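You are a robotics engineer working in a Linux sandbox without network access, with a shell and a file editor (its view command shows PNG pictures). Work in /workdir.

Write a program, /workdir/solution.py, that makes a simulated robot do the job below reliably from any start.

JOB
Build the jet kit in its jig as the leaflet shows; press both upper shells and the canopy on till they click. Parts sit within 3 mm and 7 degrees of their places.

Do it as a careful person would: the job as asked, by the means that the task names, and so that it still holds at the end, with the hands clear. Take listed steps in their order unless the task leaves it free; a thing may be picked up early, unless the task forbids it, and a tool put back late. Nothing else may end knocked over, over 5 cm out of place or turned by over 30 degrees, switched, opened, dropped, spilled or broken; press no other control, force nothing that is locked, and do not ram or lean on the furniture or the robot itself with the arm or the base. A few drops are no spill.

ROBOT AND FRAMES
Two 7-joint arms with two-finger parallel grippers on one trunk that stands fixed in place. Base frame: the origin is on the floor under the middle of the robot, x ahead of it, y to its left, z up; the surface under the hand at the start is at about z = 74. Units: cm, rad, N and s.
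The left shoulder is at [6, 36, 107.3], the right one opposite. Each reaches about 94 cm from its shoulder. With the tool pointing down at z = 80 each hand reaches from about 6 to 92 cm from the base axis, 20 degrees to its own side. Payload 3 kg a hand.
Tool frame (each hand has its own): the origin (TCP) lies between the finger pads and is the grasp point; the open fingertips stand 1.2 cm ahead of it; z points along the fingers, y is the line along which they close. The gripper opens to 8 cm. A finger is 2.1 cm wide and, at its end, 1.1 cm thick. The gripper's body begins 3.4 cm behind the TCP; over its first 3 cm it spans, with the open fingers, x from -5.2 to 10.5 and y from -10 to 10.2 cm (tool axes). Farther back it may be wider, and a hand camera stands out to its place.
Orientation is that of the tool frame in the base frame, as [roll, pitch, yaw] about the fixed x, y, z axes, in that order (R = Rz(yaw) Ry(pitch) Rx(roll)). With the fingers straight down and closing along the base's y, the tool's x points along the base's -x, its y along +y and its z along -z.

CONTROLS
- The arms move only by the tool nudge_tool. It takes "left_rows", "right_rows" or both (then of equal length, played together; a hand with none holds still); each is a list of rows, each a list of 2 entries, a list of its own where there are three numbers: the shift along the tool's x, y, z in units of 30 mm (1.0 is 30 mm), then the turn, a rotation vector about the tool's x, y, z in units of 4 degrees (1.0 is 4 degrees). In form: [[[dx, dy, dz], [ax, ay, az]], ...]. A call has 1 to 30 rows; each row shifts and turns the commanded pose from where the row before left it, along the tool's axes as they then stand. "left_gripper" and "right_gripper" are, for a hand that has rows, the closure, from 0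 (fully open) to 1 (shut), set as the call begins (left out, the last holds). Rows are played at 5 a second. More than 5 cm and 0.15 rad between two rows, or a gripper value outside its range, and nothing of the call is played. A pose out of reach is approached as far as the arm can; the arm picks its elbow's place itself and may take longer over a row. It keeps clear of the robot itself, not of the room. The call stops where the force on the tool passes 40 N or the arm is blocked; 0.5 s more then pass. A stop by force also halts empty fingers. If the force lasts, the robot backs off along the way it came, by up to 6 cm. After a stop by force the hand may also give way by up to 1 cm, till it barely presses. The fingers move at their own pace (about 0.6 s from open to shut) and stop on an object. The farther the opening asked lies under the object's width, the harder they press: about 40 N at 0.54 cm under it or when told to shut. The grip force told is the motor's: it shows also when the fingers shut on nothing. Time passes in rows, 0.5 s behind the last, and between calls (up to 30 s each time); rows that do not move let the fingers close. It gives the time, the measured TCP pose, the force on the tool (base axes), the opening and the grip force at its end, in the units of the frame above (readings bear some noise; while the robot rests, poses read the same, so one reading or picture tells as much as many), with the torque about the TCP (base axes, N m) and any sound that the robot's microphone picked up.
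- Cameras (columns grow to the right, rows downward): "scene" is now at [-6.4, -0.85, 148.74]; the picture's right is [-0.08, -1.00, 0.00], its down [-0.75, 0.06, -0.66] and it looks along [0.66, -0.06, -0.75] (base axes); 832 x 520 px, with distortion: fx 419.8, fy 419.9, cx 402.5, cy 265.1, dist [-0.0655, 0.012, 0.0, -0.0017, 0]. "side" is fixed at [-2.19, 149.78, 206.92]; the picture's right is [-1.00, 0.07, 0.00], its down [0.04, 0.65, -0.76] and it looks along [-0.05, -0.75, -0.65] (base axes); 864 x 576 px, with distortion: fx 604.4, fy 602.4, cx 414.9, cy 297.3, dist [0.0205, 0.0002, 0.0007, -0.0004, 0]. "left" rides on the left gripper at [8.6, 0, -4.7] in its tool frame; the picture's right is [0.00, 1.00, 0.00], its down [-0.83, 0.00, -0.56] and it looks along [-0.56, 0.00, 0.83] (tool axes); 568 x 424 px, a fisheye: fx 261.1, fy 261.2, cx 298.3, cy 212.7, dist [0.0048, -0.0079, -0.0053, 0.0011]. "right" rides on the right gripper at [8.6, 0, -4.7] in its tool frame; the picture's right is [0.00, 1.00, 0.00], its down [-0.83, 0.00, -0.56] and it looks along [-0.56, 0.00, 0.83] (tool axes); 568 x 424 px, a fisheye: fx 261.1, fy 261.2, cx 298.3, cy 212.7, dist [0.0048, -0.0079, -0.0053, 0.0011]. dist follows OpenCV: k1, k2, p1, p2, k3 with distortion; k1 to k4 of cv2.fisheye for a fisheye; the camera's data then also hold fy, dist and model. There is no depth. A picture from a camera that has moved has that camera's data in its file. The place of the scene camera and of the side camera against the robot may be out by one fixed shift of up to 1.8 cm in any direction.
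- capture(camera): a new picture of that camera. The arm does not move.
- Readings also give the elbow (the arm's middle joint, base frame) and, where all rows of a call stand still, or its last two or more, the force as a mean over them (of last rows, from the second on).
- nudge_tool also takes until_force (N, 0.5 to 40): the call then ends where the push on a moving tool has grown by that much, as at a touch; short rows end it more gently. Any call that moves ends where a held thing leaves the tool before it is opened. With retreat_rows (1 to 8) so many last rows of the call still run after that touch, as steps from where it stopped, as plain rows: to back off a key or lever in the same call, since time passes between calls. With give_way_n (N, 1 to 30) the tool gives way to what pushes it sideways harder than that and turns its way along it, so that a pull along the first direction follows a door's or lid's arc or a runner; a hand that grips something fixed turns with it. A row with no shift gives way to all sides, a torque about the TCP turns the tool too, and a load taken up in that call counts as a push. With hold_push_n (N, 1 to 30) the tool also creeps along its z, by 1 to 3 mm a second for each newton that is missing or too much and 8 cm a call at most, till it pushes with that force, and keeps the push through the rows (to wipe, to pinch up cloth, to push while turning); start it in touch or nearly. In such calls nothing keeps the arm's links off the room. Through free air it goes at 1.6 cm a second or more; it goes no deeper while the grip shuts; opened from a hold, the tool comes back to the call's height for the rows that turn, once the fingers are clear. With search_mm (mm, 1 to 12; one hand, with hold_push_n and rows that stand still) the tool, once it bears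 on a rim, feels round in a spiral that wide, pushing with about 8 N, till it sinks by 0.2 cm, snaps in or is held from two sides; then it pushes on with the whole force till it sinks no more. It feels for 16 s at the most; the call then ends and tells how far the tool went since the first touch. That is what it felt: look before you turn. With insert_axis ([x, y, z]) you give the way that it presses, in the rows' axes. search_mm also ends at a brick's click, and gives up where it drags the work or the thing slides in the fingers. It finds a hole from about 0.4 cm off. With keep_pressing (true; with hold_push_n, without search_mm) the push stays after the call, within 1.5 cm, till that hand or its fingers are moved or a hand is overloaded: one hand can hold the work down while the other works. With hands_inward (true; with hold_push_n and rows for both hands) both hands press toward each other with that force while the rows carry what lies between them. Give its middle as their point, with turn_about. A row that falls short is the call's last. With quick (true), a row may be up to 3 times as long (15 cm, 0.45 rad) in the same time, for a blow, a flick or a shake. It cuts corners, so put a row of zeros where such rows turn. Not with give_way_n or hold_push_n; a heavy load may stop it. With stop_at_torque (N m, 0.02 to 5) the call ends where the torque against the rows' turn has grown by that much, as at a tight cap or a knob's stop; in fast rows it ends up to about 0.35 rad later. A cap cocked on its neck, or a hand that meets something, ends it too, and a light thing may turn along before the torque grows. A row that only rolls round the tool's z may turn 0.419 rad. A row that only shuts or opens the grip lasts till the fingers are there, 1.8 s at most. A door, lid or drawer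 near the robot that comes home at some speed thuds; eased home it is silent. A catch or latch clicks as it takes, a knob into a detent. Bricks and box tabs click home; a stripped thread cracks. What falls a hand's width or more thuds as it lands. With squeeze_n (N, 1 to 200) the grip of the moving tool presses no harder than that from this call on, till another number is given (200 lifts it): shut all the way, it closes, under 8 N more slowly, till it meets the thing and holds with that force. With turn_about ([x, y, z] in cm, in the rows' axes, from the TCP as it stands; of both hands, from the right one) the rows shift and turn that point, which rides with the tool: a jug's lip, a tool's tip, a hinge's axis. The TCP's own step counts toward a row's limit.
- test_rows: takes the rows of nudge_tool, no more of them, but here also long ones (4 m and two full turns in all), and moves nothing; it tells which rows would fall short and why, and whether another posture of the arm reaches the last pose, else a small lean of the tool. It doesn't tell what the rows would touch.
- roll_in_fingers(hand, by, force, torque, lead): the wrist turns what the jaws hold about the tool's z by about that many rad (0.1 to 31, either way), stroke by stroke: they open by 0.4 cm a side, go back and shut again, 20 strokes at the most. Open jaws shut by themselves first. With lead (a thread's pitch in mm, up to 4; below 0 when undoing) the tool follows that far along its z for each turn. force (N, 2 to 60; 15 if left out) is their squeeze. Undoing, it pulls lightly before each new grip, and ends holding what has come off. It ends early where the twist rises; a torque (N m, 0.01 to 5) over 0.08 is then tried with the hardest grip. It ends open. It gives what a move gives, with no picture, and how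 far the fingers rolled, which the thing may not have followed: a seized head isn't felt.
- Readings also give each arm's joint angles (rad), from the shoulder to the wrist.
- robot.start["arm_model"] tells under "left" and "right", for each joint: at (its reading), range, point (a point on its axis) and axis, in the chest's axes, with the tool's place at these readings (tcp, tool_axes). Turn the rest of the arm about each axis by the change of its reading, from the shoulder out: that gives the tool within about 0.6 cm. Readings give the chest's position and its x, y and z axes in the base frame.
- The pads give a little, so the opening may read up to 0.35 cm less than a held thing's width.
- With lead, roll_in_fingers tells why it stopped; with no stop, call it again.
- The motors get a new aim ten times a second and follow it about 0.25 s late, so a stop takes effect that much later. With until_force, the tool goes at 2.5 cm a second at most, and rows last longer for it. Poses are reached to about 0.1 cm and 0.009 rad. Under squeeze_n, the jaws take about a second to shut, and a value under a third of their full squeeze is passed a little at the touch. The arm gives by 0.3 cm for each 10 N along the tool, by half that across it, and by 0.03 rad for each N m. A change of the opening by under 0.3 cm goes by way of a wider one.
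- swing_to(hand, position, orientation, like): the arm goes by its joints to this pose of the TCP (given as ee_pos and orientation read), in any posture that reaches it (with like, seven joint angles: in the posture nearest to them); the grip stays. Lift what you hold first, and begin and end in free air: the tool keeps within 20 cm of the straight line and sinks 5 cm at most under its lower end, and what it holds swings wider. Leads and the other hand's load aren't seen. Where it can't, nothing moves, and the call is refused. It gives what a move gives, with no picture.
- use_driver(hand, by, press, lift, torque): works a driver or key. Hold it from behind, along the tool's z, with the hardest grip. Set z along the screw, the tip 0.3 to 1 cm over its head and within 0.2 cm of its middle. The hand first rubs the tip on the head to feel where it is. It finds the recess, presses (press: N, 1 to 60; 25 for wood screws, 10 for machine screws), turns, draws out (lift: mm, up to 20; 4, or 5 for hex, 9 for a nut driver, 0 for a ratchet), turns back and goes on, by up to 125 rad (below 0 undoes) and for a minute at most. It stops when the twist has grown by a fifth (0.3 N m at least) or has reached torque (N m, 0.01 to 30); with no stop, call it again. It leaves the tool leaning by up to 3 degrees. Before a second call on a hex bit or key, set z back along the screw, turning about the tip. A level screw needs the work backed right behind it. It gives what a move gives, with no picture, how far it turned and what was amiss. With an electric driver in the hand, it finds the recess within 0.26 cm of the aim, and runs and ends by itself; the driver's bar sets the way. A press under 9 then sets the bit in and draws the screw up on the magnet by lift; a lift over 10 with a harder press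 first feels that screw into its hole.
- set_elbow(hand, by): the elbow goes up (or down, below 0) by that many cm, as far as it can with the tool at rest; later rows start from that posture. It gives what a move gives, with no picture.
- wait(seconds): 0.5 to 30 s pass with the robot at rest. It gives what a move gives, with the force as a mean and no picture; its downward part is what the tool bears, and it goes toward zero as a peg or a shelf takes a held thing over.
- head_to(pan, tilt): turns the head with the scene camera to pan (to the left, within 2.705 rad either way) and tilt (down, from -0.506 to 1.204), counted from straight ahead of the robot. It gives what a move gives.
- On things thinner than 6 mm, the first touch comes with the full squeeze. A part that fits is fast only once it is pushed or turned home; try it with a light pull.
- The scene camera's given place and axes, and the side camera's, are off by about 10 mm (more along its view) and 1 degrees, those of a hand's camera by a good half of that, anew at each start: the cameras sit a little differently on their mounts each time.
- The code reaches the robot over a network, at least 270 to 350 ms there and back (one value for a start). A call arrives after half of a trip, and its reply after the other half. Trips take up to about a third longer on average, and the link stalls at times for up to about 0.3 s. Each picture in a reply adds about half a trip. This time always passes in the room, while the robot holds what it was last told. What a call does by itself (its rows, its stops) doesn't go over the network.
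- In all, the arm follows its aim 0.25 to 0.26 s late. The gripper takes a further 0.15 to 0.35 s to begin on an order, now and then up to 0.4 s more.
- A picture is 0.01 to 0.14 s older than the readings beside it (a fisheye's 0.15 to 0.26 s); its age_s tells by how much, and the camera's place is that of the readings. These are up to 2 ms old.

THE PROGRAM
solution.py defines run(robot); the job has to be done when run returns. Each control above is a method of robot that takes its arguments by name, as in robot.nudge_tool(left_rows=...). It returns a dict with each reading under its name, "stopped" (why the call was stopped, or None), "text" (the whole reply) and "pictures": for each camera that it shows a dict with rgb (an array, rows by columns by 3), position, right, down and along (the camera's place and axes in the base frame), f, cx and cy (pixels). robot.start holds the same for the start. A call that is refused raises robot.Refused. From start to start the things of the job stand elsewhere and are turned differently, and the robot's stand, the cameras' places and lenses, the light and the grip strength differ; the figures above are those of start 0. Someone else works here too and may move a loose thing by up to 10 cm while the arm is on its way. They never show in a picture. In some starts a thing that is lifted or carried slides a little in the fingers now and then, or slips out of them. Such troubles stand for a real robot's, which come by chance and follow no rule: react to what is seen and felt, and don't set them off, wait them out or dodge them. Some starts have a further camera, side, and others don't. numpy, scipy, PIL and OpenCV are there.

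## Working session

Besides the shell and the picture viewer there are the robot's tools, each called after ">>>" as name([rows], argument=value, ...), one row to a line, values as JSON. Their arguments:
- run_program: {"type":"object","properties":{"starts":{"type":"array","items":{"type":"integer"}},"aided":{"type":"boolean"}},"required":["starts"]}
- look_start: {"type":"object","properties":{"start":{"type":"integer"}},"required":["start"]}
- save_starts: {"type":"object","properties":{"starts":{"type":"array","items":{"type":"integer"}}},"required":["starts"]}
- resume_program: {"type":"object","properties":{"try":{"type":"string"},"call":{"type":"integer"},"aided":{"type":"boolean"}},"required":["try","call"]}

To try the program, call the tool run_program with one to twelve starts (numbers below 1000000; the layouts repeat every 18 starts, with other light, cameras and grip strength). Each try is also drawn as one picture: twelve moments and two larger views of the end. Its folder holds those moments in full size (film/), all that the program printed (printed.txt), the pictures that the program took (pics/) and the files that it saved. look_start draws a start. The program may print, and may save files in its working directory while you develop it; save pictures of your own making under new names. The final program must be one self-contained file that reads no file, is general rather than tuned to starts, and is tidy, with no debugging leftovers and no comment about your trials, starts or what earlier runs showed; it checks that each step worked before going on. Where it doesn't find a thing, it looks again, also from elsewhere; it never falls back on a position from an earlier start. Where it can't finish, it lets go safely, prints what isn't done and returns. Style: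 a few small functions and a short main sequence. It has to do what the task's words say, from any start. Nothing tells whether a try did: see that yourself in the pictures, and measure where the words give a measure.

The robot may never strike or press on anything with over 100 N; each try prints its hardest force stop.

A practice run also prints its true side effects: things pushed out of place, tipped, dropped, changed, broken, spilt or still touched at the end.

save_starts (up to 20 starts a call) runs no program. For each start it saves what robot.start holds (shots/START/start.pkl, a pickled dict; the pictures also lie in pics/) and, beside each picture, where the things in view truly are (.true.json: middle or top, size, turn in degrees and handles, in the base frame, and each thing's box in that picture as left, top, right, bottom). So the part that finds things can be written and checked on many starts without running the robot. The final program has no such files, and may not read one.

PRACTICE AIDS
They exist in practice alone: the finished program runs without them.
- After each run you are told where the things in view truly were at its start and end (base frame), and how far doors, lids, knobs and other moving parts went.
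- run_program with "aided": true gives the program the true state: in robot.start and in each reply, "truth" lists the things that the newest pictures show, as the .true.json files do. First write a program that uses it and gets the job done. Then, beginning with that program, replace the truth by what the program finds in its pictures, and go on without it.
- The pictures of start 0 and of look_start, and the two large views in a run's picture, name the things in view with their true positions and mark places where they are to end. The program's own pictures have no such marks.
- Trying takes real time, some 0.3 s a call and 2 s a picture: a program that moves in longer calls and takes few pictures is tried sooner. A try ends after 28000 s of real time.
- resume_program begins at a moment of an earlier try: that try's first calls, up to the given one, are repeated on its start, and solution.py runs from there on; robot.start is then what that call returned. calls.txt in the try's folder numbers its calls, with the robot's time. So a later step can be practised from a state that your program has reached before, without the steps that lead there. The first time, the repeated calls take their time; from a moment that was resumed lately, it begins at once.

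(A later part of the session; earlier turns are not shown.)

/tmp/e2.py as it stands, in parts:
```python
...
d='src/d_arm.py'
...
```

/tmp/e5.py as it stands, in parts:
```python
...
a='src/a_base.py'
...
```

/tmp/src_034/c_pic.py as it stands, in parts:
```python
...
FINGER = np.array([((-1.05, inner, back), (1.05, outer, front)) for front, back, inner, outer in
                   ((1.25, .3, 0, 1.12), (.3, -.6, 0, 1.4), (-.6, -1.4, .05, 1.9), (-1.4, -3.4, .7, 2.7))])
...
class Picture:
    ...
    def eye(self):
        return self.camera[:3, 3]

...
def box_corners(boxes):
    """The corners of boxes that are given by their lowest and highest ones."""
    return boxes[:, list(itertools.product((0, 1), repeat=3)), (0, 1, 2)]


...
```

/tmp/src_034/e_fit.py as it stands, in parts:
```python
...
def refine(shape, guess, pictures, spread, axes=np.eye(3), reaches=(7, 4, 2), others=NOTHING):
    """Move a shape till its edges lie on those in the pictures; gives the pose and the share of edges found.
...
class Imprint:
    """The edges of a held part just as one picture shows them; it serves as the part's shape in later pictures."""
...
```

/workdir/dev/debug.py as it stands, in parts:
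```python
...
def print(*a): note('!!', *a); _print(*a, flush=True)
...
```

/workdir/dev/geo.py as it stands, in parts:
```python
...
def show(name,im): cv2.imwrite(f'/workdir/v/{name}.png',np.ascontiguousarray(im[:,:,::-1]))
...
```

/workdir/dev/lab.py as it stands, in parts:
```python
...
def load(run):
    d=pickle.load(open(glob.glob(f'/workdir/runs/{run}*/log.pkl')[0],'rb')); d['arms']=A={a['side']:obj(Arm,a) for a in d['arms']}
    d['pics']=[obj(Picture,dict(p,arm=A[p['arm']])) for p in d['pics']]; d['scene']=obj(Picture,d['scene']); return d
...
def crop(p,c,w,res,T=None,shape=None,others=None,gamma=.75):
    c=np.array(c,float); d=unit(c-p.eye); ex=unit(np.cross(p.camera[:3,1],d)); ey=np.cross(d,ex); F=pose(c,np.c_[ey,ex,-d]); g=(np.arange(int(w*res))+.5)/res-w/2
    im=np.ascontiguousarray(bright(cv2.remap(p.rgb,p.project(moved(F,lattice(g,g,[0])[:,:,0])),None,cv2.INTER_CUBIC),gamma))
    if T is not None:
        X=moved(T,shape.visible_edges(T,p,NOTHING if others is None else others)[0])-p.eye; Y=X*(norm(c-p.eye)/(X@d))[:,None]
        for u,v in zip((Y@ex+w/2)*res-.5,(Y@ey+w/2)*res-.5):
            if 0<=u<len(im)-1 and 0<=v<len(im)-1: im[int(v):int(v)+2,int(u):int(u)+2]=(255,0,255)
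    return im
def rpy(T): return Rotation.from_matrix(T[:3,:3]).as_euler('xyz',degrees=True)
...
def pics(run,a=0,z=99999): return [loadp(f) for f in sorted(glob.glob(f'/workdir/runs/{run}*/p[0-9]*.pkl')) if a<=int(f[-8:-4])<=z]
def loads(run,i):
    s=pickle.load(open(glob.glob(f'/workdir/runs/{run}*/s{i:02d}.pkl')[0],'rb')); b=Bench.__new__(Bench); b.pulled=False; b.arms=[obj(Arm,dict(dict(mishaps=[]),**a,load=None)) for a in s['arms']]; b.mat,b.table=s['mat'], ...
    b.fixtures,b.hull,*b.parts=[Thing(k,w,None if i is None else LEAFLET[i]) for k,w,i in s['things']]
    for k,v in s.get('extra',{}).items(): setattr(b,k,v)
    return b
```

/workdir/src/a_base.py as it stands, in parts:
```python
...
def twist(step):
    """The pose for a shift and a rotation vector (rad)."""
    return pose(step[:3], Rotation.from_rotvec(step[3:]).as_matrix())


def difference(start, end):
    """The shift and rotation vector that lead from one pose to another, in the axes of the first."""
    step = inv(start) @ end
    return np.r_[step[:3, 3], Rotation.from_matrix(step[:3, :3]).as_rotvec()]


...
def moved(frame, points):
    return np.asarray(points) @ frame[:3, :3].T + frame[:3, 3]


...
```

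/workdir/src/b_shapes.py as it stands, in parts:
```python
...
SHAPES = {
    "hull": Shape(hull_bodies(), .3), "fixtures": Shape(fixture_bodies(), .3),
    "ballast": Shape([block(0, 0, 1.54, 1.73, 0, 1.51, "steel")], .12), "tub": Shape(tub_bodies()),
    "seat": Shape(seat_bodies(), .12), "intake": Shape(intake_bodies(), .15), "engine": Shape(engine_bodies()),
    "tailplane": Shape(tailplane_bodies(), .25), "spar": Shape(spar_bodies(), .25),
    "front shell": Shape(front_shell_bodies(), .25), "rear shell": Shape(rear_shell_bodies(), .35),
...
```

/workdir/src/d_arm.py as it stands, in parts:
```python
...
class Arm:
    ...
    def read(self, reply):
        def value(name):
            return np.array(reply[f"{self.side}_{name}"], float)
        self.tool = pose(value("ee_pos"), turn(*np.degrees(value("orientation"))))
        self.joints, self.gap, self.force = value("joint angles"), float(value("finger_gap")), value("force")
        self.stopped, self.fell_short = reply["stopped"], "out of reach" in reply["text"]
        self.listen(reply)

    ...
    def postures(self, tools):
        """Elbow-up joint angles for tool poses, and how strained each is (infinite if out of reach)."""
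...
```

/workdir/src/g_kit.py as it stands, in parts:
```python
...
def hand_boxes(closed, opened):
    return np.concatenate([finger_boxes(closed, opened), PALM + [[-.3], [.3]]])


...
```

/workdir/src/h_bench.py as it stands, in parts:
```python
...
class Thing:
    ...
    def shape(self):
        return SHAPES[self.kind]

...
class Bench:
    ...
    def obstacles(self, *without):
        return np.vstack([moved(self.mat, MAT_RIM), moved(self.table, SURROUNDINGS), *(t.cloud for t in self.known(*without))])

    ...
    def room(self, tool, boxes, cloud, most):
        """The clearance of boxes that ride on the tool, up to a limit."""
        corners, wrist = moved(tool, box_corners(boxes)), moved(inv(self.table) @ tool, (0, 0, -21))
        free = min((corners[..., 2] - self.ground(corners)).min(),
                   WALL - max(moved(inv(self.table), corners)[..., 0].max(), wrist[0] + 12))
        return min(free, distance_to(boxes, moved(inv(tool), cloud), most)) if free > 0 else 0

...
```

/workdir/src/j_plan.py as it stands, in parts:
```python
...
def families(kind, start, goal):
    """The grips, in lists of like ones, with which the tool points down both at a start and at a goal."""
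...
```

```bash
cd /workdir && cat runs/03[3-5]*/notes.txt | python3 -c "
import sys,re,collections,numpy as np
D=collections.defaultdict(list)
L=sys.stdin.read().splitlines()
for i,l in enumerate(L):
    m=re.match(r'\d+ close (.*) q([\d.]+)',l)
    if m and i+1<len(L) and 'located' in L[i+1]: D[m[1]].append(float(m[2]))
for k,v in D.items(): print(k,len(v),np.percentile(v,[0,5,15,50,90]).round(2))
"; sed -n '/^def rests/,/^def apart/p' src/f_find.py | head -60; sed -n '/^def exposure/,$p' src/f_find.py
```

```text
rear shell 49 [0.39 0.41 0.45 0.51 0.55]
tailplane 21 [0.44 0.49 0.52 0.58 0.62]
spar 27 [0.35 0.46 0.55 0.64 0.68]
canopy 35 [0.29 0.29 0.31 0.6  0.7 ]
front shell 19 [0.39 0.4  0.44 0.48 0.53]
fin 37 [0.32 0.35 0.37 0.42 0.46]
nozzle 89 [0.24 0.33 0.35 0.41 0.46]
nose cone 16 [0.42 0.48 0.53 0.57 0.62]
starboard wing 26 [0.74 0.76 0.77 0.82 0.84]
port wing 33 [0.22 0.23 0.24 0.45 0.86]
seat 35 [0.3  0.33 0.36 0.42 0.47]
tub 20 [0.32 0.4  0.4  0.44 0.5 ]
ballast 25 [0.23 0.23 0.24 0.27 0.32]
intake 35 [0.34 0.38 0.44 0.49 0.56]
engine 34 [0.33 0.35 0.38 0.42 0.49]
def rests(kind):
    """The ways a part can lie on a level surface, upright first."""
    shape = SHAPES[kind]
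    hull, found = ConvexHull(shape.corners), [pose((0, 0, -shape.corners[:, 2].min()))]
    for face in hull.equations[np.argsort(-hull.equations[:, 3])]:
        axes = Rotation.align_vectors([-UP], [face[:3]])[0].as_matrix()
        points, centre = shape.corners @ axes.T, axes @ shape.centre
        feet = points[points[:, 2] < points[:, 2].min() + .08]
        margin = -(ConvexHull(feet[:, :2], qhull_options="QJ").equations @ np.r_[centre[:2], 1]).max()
        alike = [rest[2, :3] @ same[:3, :3] @ axes[2] > .97 for rest in found for same in symmetries(kind)]
        if margin > .2 * (centre[2] - feet[0, 2]) and not any(alike) and (kind not in ROUND or abs(axes[2, 0]) > .9):
            found.append(pose((0, 0, -points[:, 2].min()), axes))
    return found + [pose((0, 0, shape.corners[:, 2].max()), turn(x=180))] * (kind == "canopy")


def leanings(shape, rest, both_ways):
    """Poses in which a part leans out of a rest about one of its axes, or also about both."""
    steps = np.minimum(20, np.degrees(2.6 / np.ptp(moved(rest, shape.corners), axis=0)[1::-1]))
    angles = itertools.product(*(step * np.arange(-(28 // step), 28 // step + 1) for step in steps))
    poses = [pose(axes=turn(x, y)) @ rest for x, y in angles if (x or y) and (both_ways or not x * y)]
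    return [shifted(where, -UP * moved(where, shape.corners)[:, 2].min()) for where in poses]


def spread_out(items, count):
    return items[np.linspace(0, len(items) - 1, min(count, len(items))).astype(int)]


@cache
def templates(kind, tumbled):
    """Templates of a part in its rests and, second, leaning: out of the upright rest or, if it has tumbled, out of any."""
    shape = SHAPES[kind]
    leaning = [where for rest in rests(kind)[:None if tumbled else 1] for where in leanings(shape, rest, tumbled)]
    return [[template(shape, where) for where in poses] for poses in (rests(kind), leaning)]


def template(shape, rest):
    """What shows of a resting part from above (skin and paints, edges and ways, the ground around), and its underside."""
    rest, span = shifted(rest, -moved(rest, shape.centre) * (1, 1, 0)), np.arange(-12, 12, .2)
    eye, cloud = moved(inv(rest), (0, 0, 40)), moved(rest, shape.cloud)
    skin = np.flatnonzero(~hidden(shape.skin, eye, shape.triangles) & (np.abs(shape.normals @ rest[2, :3]) > .3))
    edges = np.flatnonzero(~hidden(shape.edges, eye, shape.triangles) & (np.abs(shape.along @ rest[2, :3]) < .7)
                           & (shape.outline(eye) | shape.sharp))
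    skin, edges, around = spread_out(skin, 50), spread_out(edges, 60), lattice(span, span, [0]).reshape(-1, 3)
    distance = KDTree(cloud * (1, 1, 0)).query(around, distance_upper_bound=1)[0]
    along, cloud = shape.along[edges] @ rest[:3, :3].T, cloud[cloud[:, 2].argsort()]
    underside = cloud[np.unique((2.5 * cloud[:, :2] / shape.radius).round(), axis=0, return_index=True)[1]]
    return (moved(rest, shape.skin[skin]), shape.paints[skin], moved(rest, shape.edges[edges]),
            np.degrees(np.arctan2(along[:, 1], along[:, 0])), around[spread_out(np.flatnonzero(np.abs(distance - .7) < .1), 30)],
            underside, rest)


class Sweep:
    """What a set of pictures shows on levels over a patch of the bench: paints, ways of edges and bare ground.

    A part may lie on the ground or, in a sweep with some rise, up to so high on other things.
    """

    def __init__(self, pictures, mat, corners, margin=11, rise=0):
        corners = np.clip(corners, *TABLE_CORNERS)
        self.xs, self.ys = (np.arange(low - margin, high + margin, CELL) for low, high in corners.T)
def exposure(shape, where, pictures, others):
    """The share of a shape's outside that other things leave in sight."""
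    points = spread_out(shape.skin, 150)
    free, seen = (sum(shape.in_sight(points, where, picture, triangles).sum() for picture in pictures)
                  for triangles in (NOTHING, others))
    return seen / max(free, 1)


def search(kind, sweep, taken, hiders):
    """The best match for a part in the pictures of a sweep; hiders gives the triangles of other things near a point."""
    def tried(guess):
        centre = moved(sweep.mat @ guess, SHAPES[kind].centre)
        pictures, others = nearest(sweep.pictures, centre), hiders(centre)
        match = matched(kind, sweep.mat @ guess, pictures, sweep.mat, others=others)
        return Match(match.where, match.quality * min(1, exposure(SHAPES[kind], match.where, pictures, others) / .7) ** 2)
    sites = [(best_of(tried(poses[0]) for poses in site if poses), site) for site in sweep.proposals(kind, taken)]
    return best_of(match for first, site in sorted(sites, key=lambda entry: -entry[0].quality)[:2]
                   for match in [first, *(tried(guess) for poses in site for guess in poses[1:])])
```

```bash
cd /workdir && sed -n '/^def fin_bodies/,/^def canopy/p;/^def wing_bodies/,/^def /p;/^def fixture/,/^def /p;/^def aerofoil/,/^def /p' src/b_shapes.py | head -70; sed -n '/^def finger_boxes/,/^def \|^class /p' src/*.py | head; sed -n '/^def symmetries/,$p' src/b_shapes.py; sed -n '/^100[4-9] /p' runs/035_start103/replies.txt | cut -c1-180
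```

```text
def aerofoil(lead, trail, half_thickness):
    return [(lead + u * (trail - lead), v * half_thickness)
            for u, v in ((0, 0), (.27, 1), (.65, 1), (1, 0), (.65, -1), (.27, -1))]


def mirrored(bodies):
def fixture_bodies():
    """The jig and the rests, in the mat's frame."""
    jig = both_sides(block(-6.55, 2.25, 1.7, .55, 0, 2.4, "wood"), block(-4.7, 3.4, .8, 1.45, 0, 2.4, "wood"),
                     *(block(x, 4.67, 1.7, .6, 0, 2.4, "wood") for x in (-.55, 12.45)))
    rails = [block(x, y + side * offset, length, width, 0, height, "wood")
             for x, y, length, offset, width, height in
             ((11.2, -11, 5.2, 1.15, .25, .5), (21, -11, 5.2, 1.15, .25, .5), (28.6, -12.47, 1.6, 1.28, .25, .5),
              (34.4, -12.47, 1.6, 1.28, .25, .5), (41.4, -8.15, 4, .4, .4, .9), (41.4, -12.95, 4, .4, .4, .9),
              (-16.6, -13.03, 1.6, 1.75, .3, .8)) for side in (-1, 1)]
    bars = [block(x, y, 6.4, .8, 0, 1.3, "black") for x, y in ((30.3, 6), (30.3, 11.8), (40.3, 7.6), (40.3, 1.7))]
    return jig + rails + bars + [block(19.45, 0, .85, 3.2, 0, 2.4, "wood")]


def tub_bodies():
def fin_bodies():
    blade = [[(x, y, z) for x, y in aerofoil(lead, trail, t)] for lead, trail, t, z in ((-2.59, 2.63, .2, .93), (1.55, 3.82, .12, 5.82))]
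    return [loft(blade, "rust"), block(0, 0, 3.1, .34, 0, .93, "rust"),
            plate([(-.53, 2.23), (1.49, 2.23), (1.75, 2.97), (.05, 2.97)], .21, "wood")]


def wing_bodies():
def wing_bodies():
    stations = ((0, -3.54, 3.9, .41), (4, -1.64, 4.71, .4), (10.41, 2.1, 5.75, .16), (11.42, 2.68, 5.91, .14))
    stations = ((0, -3.54, 3.9, .41), (4, -1.64, 4.71, .4), (10.41, 2.1, 5.75, .16), (11.42, 2.68, 5.91, .14))
    return [loft([[(x, y, z) for x, z in aerofoil(lead, trail, t)] for y, lead, trail, t in stations], ["grey", "grey", "orange"])]
    return [loft([[(x, y, z) for x, z in aerofoil(lead, trail, t)] for y, lead, trail, t in stations], ["grey", "grey", "orange"])]




def engine_bodies():
def engine_bodies():
    profile = [(-3.32, .82), (-3.07, 1), (-1.2, 1), (-1.15, .9), (-.45, .9), (.2, 1), (3.04, 1), (3.32, .85)]
    return [turned(profile, ["steel"] * 3 + ["brass"] * 4)]


def nozzle_bodies():
    return [turned([(1.5, .66), (0, .66), (0, 1.12), (1.08, 1.15), (2.59, .9), (2.59, .85), (1.6, .7)], "iron")]


def nose_bodies():
    return [turned([(-1.5, .75), (0, .75), (0, 1.7), (-1.1, 1.64), (-2.2, 1.46), (-3.3, 1.11), (-4.4, .64), (-5.1, .24),
                    (-5.4, .04)], "black")]


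SHAPES = {
    "hull": Shape(hull_bodies(), .3), "fixtures": Shape(fixture_bodies(), .3),
    "ballast": Shape([block(0, 0, 1.54, 1.73, 0, 1.51, "steel")], .12), "tub": Shape(tub_bodies()),
    "seat": Shape(seat_bodies(), .12), "intake": Shape(intake_bodies(), .15), "engine": Shape(engine_bodies()),
    "tailplane": Shape(tailplane_bodies(), .25), "spar": Shape(spar_bodies(), .25),
    "front shell": Shape(front_shell_bodies(), .25), "rear shell": Shape(rear_shell_bodies(), .35),
    "fin": Shape(fin_bodies()), "canopy": Shape(canopy_bodies()), "nozzle": Shape(nozzle_bodies(), .15),
    "nose cone": Shape(nose_bodies()),
    "starboard wing": Shape(wing_bodies(), .25), "port wing": Shape(mirrored(wing_bodies()), .25)}


ROUND = ("engine", "nozzle", "nose cone")


@cache
def symmetries(kind):
    """The turns that leave a part as it was, other than the roll of a round one."""
    flips = {"ballast": [(0, 0, 180), (180, 0, 0), (0, 180, 0)], "spar": [(0, 0, 180)]}.get(kind, [])
    middle = pose((0, 0, SHAPES[kind].corners[:, 2].max() / 2))
def finger_boxes(closed, opened):
    """All that the fingers sweep between two openings, as boxes in the tool's frame."""
    one = FINGER + np.array([(0, closed / 2, 0), (0, opened / 2, 0)])
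    return np.concatenate([one, np.sort(one * (1, -1, 1), axis=1)])


def is_mat(rgb):
def symmetries(kind):
    """The turns that leave a part as it was, other than the roll of a round one."""
    flips = {"ballast": [(0, 0, 180), (180, 0, 0), (0, 180, 0)], "spar": [(0, 0, 180)]}.get(kind, [])
    middle = pose((0, 0, SHAPES[kind].corners[:, 2].max() / 2))
    return [np.eye(4)] + [middle @ pose(axes=turn(*flip)) @ inv(middle) for flip in flips]
1004 2099.6 nudge l 19 {'left_gripper': 1.0} [63.34, 5.2, 80.51] [-0.01, -0.18, -0.03] [-0.02, 0.0, 0.0] 0.0 | 
1005 2100.8 nudge l 2 {} [63.37, 5.18, 79.6] [0.3, 0.2, -0.1] [0.02, -0.01, -0.02] 0.0 | 
1006 2102.1 nudge l 2 {} [63.45, 5.25, 79.5] [0.0, 0.2, -0.1] [0.02, 0.02, 0.0] 0.0 | 
1007 2103.3 nudge l 2 {} [63.45, 5.24, 79.51] [0.0, -0.1, 0.2] [-0.02, 0.03, -0.01] 0.0 | 
1008 2105.4 nudge l 11 {'until_force': 3} [63.45, 5.13, 78.48] [-0.8, -0.6, 0.3] [0.05, -0.13, 0.01] 0.0 | stopped in row 6 (left hand): the force on the tool changed by as much as
1009 2107.2 nudge l 5 {} [64.36, 4.78, 82.46] [-1.1, -0.5, 0.4] [-0.01, 0.01, -0.04] 0.0 | 
```

```bash
cd /workdir && python3 - <<'E'
exec(open('/workdir/dev/lab.py').read())
ims=[]
b=loads('035_start94',12)
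n=[int(l.split()[0]) for l in open('runs/035_start94/notes.txt') if '--- 12' in l][0]
P=pics('035_start94',n,n+24)
for p in P[:4]:
    t=[t for t in p.bench.parts if t.kind=='fin']; t=min(t,key=lambda t:norm(t.centre-p.eye))
    ims.append(crop(p,t.centre,12,30))
show('a',np.hstack(ims))
E
```

```text
(no output)
```

View /workdir/v/a.png

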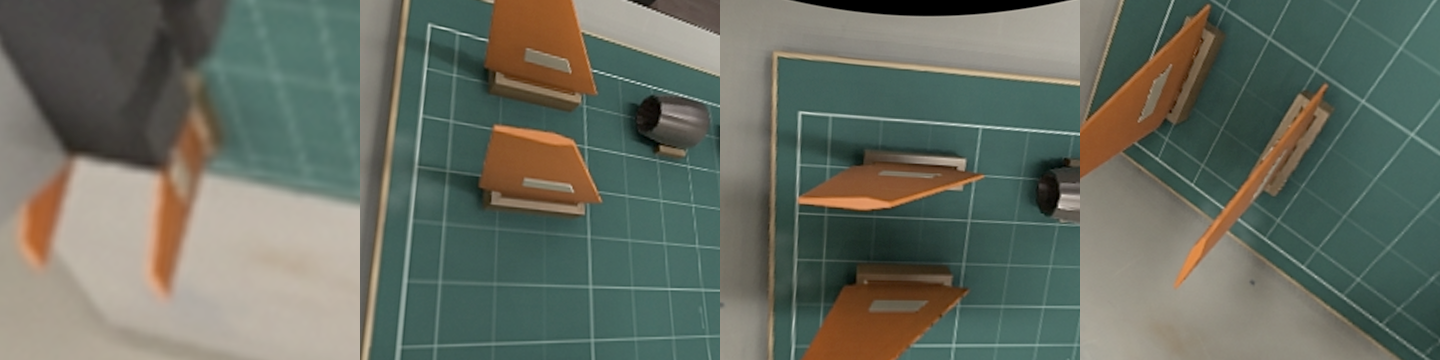

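```bash
cd /workdir && cat /tmp/g2.py | head -30; python3 /tmp/g2.py | cut -c1-150 | tail -50
```

```text
import glob,re,sys
for f in sorted(glob.glob('runs/02[4-9]*/printed.txt'))+sorted(glob.glob('runs/0[23]*/notes.txt')):
    L=open(f).read().splitlines(); held=None; n=0
    for i,l in enumerate(L):
        if ' held ' in l and 'STOP' not in l: held=l; n+=1
        if 'left the tool' in l or 'slipped out' in l or 'did not come up' in l:
            nxt=[x for x in L[i+1:i+14] if re.search('wide|close|via|nowhere|plan',x)]
            print(f[5:16],l.split()[0],re.sub(r'[-\d.\[\]|]+','',held or '')[6:20].strip(),'|',re.search(r'row \d+|slipped|come up',l)[0],'|',' ; '.join(re.sub(r'tcp\[.*?\]','',x.split(' ',1)[1])[:55] for x in nxt[:4]))
    print('   ',f[5:16],'carries',n)
027_start64 The port wing | slipped | close port wing q0.23 ; via None ; close port wing q0.24 ; via None
    027_start64 carries 24
    027_start71 carries 16
    028_start57 carries 0
    029_start55 carries 0
    028_start57 carries 1
    029_start55 carries 0
    030_start54 carries 0
    031_start54 carries 0
    032_start54 carries 2
033_start72 90 tailplane | come up | review tailplane q0.64 0.12 ; close tailplane q0.61 ; misfit tailplane [-53.47 7.02 -2.55|-0.0 0.0 -61.1] ; plan 
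    033_start72 carries 12
    033_start73 carries 1
    033_start75 carries 13
    033_start76 carries 14
    033_start81 carries 0
033_start82 410 nozzle | row 6 | close nozzle q0.07 ; wide nozzle q0.39 ; close nozzle q0.36 ; close nozzle q0.35
033_start82 569 nozzle | row 3 | !! The nozzle needs another try: the fingers did not cl ; close nozzle q0.49 ; close nozzle q0.45 ; via None
    033_start82 carries 10
    033_start85 carries 16
    033_start89 carries 1
    034_start73 carries 25
034_start74 184 seat | row 14 | close seat q0.09 ; wide seat q0.06 ; wide seat q0.15 ; wide seat q0.15
    034_start74 carries 4
    034_start77 carries 25
034_start81 398 engine | row 3 | !! The tailplane needs another try: the fingers did not ; close rear shell q0.46 ; !! The tailplane needs another try
034_start81 433 engine | row 3 | !! The tailplane needs another try: the fingers did not ; close rear shell q0.43 ; close tailplane q0.01 ; wide tailp
034_start81 551 rear shell | row 13 | close rear shell q0.16 ; wide rear shell q0.17 ; close rear shell q0.16 ; wide rear shell q0.10
    034_start81 carries 14
    034_start82 carries 24
034_start83 525 rear shell | row 11 | close rear shell q0.51 ; close rear shell q0.50 ; via right w2.2  lean17/18 c4.9 from[5.4 7.5 2. ] ; close rear 
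    034_start83 carries 25
034_start85 115 ballast | come up | close ballast q0.26 ; plan right w1.7  lean0/0 c1.9 from[ 14.8 -14.1   0. ]
034_start85 116 ballast | row 1 | close ballast q0.26 ; plan right w1.7  lean0/0 c1.9 from[ 14.8 -14.1   0. ]
034_start85 698 canopy | row 8 | close canopy q0.16 ; wide canopy q0.59 ; close canopy q0.67 ; close canopy q0.67
034_start85 778 canopy | row 8 | close canopy q0.13 ; wide canopy q0.38 ; close canopy q0.30 ; close canopy q0.29
    034_start85 carries 22
    034_start86 carries 27
    035_start10 carries 23
035_start10 653 nozzle | row 10 | close nozzle q0.38 ; plan left w2.3  lean42/42 c4.3 from[25.8 -5.7  1.1]
    035_start10 carries 24
    035_start10 carries 27
    035_start91 carries 25
    035_start92 carries 23
    035_start94 carries 23
035_start95 401 engine | come up | close engine q0.50 ; close engine q0.49 ; plan left w6.6  lean0/0 c2.2 from[ 20.9 -11.    1. ]
035_start95 444 engine | row 10 | close engine q0.14 ; wide engine 0 q0.53 ; close engine q0.49 ; close engine q0.48
035_start95 1184 port wing | come up | close port wing q0.24 ; via port wing None ; close port wing q0.25 ; close port wing q0.22
    035_start95 carries 27
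    035_start99 carries 24
```

```bash
cd /workdir && cp -r src /tmp/src_035 && python3 - <<'E'
exec(open('/workdir/dev/lab.py').read())
p=pics('035_start103',1017,1017)[0]; b=p.bench
t=[t for t in b.parts if t.kind=='starboard wing'][0]
T=inv(b.mat)@t.where; print(T[:3,3],rpy(T), moved(T,t.shape.corners)[:,2].min())
for begin,family,lean in families(t.kind,t.where,t.where):
    if lean>1: continue
    g=family[0]; tool=begin@g.tool
    cl=b.obstacles(t)
    corners=moved(tool,box_corners(hand_boxes(g.width,g.width+.7)))
    print(round(lean,2),round(g.cost,1),(moved(inv(b.mat),tool[:3,3])),'ground',round((corners[...,2]-75).min(),2),'room',round(b.room(tool,hand_boxes(g.width,g.width+.7),cl,.6),2),[round(a.postures([tool])[1][0],1) for a in b.arms],len(family))
# wing slide
P=pics('035_start103',884,887); d=pickle.load(open('runs/035_start103/p0884.pkl','rb')); held=d['held']; s=SHAPES['port wing']
im=Imprint(s,P[0].tool@held,P[0]); pic=P[1]; out=[]
for sl in itertools.product(np.arange(-.8,.9,.4),[0],(-.4,0,.4,.8),[0],np.arange(-.3,.4,.15),(-.1,0,.1)):
    w,sup=refine(im,pic.tool@twist(np.array(sl))@held,[pic],(.2,.06,.2,2,5,2),pic.tool[:3,:3],(5,2)); out.append((sup,inv(pic.tool)@w))
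out.sort(key=lambda e:-e[0])
for sup,w in out[:4]: e=difference(np.eye(4),w@inv(held)); print(round(sup,2),e[:3],np.degrees(e[3:]))
print(FINGER)
E
```

```text
[4.69 4.47 0.74] [-1.25  3.21 -0.31] 0.0851997713015129
0.01 0.9 [6.52 8.66 1.35] ground -0.15 room 0 [np.float64(0.0), np.float64(0.0)] 24
0.01 0.9 [6.52 8.66 1.35] ground -0.15 room 0 [np.float64(0.0), np.float64(0.0)] 24
0.09 0.9 [6.52 8.73 1.25] ground -0.35 room 0 [np.float64(0.0), np.float64(0.0)] 24
0.09 0.9 [6.52 8.73 1.25] ground -0.35 room 0 [np.float64(0.0), np.float64(0.0)] 24
0.25 0.9 [6.52 8.77 1.09] ground -0.59 room 0 [np.float64(0.0), np.float64(0.0)] 23
0.25 0.9 [6.52 8.77 1.09] ground -0.59 room 0 [np.float64(0.0), np.float64(0.0)] 23
0.5 0.9 [6.5  8.74 0.83] ground -0.91 room 0 [np.float64(0.0), np.float64(0.0)] 22
0.5 0.9 [6.5  8.74 0.83] ground -0.91 room 0 [np.float64(0.0), np.float64(0.0)] 22
0.83 0.9 [6.53 8.82 0.94] ground -0.85 room 0 [np.float64(0.0), np.float64(0.0)] 15
0.83 0.9 [6.53 8.82 0.94] ground -0.85 room 0 [np.float64(0.0), np.float64(0.0)] 15
0.93 0.9 [6.39 8.39 1.05] ground -0.76 room 0 [np.float64(0.7), np.float64(0.4)] 11
0.93 0.9 [6.39 8.39 1.05] ground -0.76 room 0 [np.float64(0.7), np.float64(0.0)] 11
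0.58 0.9 [6.42 8.49 0.96] ground -0.8 room 0 [np.float64(0.2), np.float64(0.0)] 15
0.58 0.9 [6.42 8.49 0.96] ground -0.8 room 0 [np.float64(0.2), np.float64(0.0)] 15
0.31 0.9 [6.44 8.57 0.84] ground -0.86 room 0 [np.float64(0.0), np.float64(0.0)] 19
0.31 0.9 [6.44 8.57 0.84] ground -0.86 room 0 [np.float64(0.0), np.float64(0.0)] 19
0.12 0.9 [6.45 8.55 1.1 ] ground -0.52 room 0 [np.float64(0.0), np.float64(0.0)] 21
0.12 0.9 [6.45 8.55 1.1 ] ground -0.52 room 0 [np.float64(0.0), np.float64(0.0)] 21
0.03 0.9 [6.47 8.59 1.26] ground -0.27 room 0 [np.float64(0.0), np.float64(0.0)] 23
0.03 0.9 [6.47 8.59 1.26] ground -0.27 room 0 [np.float64(0.0), np.float64(0.0)] 23
0.01 1.2 [6.33 8.71 1.36] ground -0.15 room 0 [np.float64(0.0), np.float64(0.0)] 24
0.01 1.2 [6.33 8.71 1.36] ground -0.15 room 0 [np.float64(0.0), np.float64(0.0)] 24
0.09 1.2 [6.34 8.78 1.26] ground -0.35 room 0 [np.float64(0.0), np.float64(0.0)] 24
0.09 1.2 [6.34 8.78 1.26] ground -0.35 room 0 [np.float64(0.0), np.float64(0.0)] 24
0.24 1.2 [6.34 8.81 1.1 ] ground -0.6 room 0 [np.float64(0.0), np.float64(0.0)] 23
0.24 1.2 [6.34 8.81 1.1 ] ground -0.6 room 0 [np.float64(0.0), np.float64(0.0)] 23
0.49 1.2 [6.32 8.79 0.84] ground -0.92 room 0 [np.float64(0.0), np.float64(0.0)] 22
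0.49 1.2 [6.32 8.79 0.84] ground -0.92 room 0 [np.float64(0.0), np.float64(0.0)] 22
0.81 1.2 [6.32 8.88 0.95] ground -0.86 room 0 [np.float64(0.0), np.float64(0.0)] 15
0.81 1.2 [6.32 8.88 0.95] ground -0.86 room 0 [np.float64(0.0), np.float64(0.0)] 15
0.95 1.2 [6.23 8.43 1.06] ground -0.77 room 0 [np.float64(0.6), np.float64(0.2)] 11
0.95 1.2 [6.23 8.43 1.06] ground -0.77 room 0 [np.float64(0.6), np.float64(0.0)] 11
0.6 1.2 [6.24 8.53 0.96] ground -0.82 room 0 [np.float64(0.1), np.float64(0.0)] 15
0.6 1.2 [6.24 8.53 0.96] ground -0.82 room 0 [np.float64(0.1), np.float64(0.0)] 15
0.32 1.2 [6.28 8.61 0.85] ground -0.87 room 0 [np.float64(0.0), np.float64(0.0)] 19
0.32 1.2 [6.28 8.61 0.85] ground -0.87 room 0 [np.float64(0.0), np.float64(0.0)] 19
0.13 1.2 [6.29 8.59 1.11] ground -0.54 room 0 [np.float64(0.0), np.float64(0.0)] 21
0.13 1.2 [6.29 8.59 1.11] ground -0.54 room 0 [np.float64(0.0), np.float64(0.0)] 21
0.03 1.2 [6.31 8.63 1.26] ground -0.29 room 0 [np.float64(0.0), np.float64(0.0)] 23
0.03 1.2 [6.31 8.63 1.26] ground -0.29 room 0 [np.float64(0.0), np.float64(0.0)] 23
0.01 3.9 [6.52 8.66 1.33] ground -0.17 room 0 [np.float64(0.0), np.float64(0.0)] 23
0.01 3.9 [6.52 8.66 1.33] ground -0.17 room 0 [np.float64(0.0), np.float64(0.0)] 23
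0.09 3.9 [6.51 8.72 1.18] ground -0.42 room 0 [np.float64(0.0), np.float64(0.0)] 22
0.09 3.9 [6.51 8.72 1.18] ground -0.42 room 0 [np.float64(0.0), np.float64(0.0)] 22
0.25 3.9 [6.5  8.73 0.93] ground -0.75 room 0 [np.float64(0.0), np.float64(0.0)] 19
0.25 3.9 [6.5  8.73 0.93] ground -0.75 room 0 [np.float64(0.0), np.float64(0.0)] 19
0.5 3.9 [6.54 8.81 1.05] ground -0.7 room 0 [np.float64(0.0), np.float64(0.0)] 16
0.5 3.9 [6.54 8.81 1.05] ground -0.7 room 0 [np.float64(0.0), np.float64(0.0)] 16
0.83 3.9 [6.58 8.92 1.15] ground -0.65 room 0 [np.float64(0.0), np.float64(0.0)] 11
0.83 3.9 [6.58 8.92 1.15] ground -0.65 room 0 [np.float64(0.0), np.float64(0.0)] 11
0.93 4.0 [6.36 8.29 1.25] ground -0.55 room 0 [np.float64(0.7), np.float64(0.4)] 6
0.93 4.0 [6.36 8.29 1.25] ground -0.55 room 0 [np.float64(0.7), np.float64(0.0)] 6
0.58 3.9 [6.4  8.41 1.17] ground -0.59 room 0 [np.float64(0.2), np.float64(0.0)] 11
0.58 3.9 [6.4  8.41 1.17] ground -0.59 room 0 [np.float64(0.2), np.float64(0.0)] 11
0.31 3.9 [6.43 8.5  1.06] ground -0.64 room 0 [np.float64(0.0), np.float64(0.0)] 14
0.31 3.9 [6.43 8.5  1.06] ground -0.64 room 0 [np.float64(0.0), np.float64(0.0)] 14
0.12 3.9 [6.45 8.58 0.93] ground -0.69 room 0 [np.float64(0.0), np.float64(0.0)] 18
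0.12 3.9 [6.45 8.58 0.93] ground -0.69 room 0 [np.float64(0.0), np.float64(0.0)] 18
0.03 3.9 [6.47 8.6  1.19] ground -0.34 room 0 [np.float64(0.0), np.float64(0.0)] 21
0.03 3.9 [6.47 8.6  1.19] ground -0.34 room 0 [np.float64(0.0), np.float64(0.0)] 21
0.76 [-0.51  0.14  0.1 ] [ 0.48 -2.1   4.46]
0.61 [-0.6   0.15  0.09] [ 0.51 -1.58  4.49]
0.54 [-0.73  0.15  0.05] [ 0.22 -0.36  4.74]
0.53 [-0.66  0.04  0.35] [ 0.51 -4.5   3.79]
[[[-1.05  0.    0.3 ]
  [ 1.05  1.12  1.25]]

 [[-1.05  0.   -0.6 ]
  [ 1.05  1.4   0.3 ]]

 [[-1.05  0.05 -1.4 ]
  [ 1.05  1.9  -0.6 ]]

 [[-1.05  0.7  -3.4 ]
  [ 1.05  2.7  -1.4 ]]]
```

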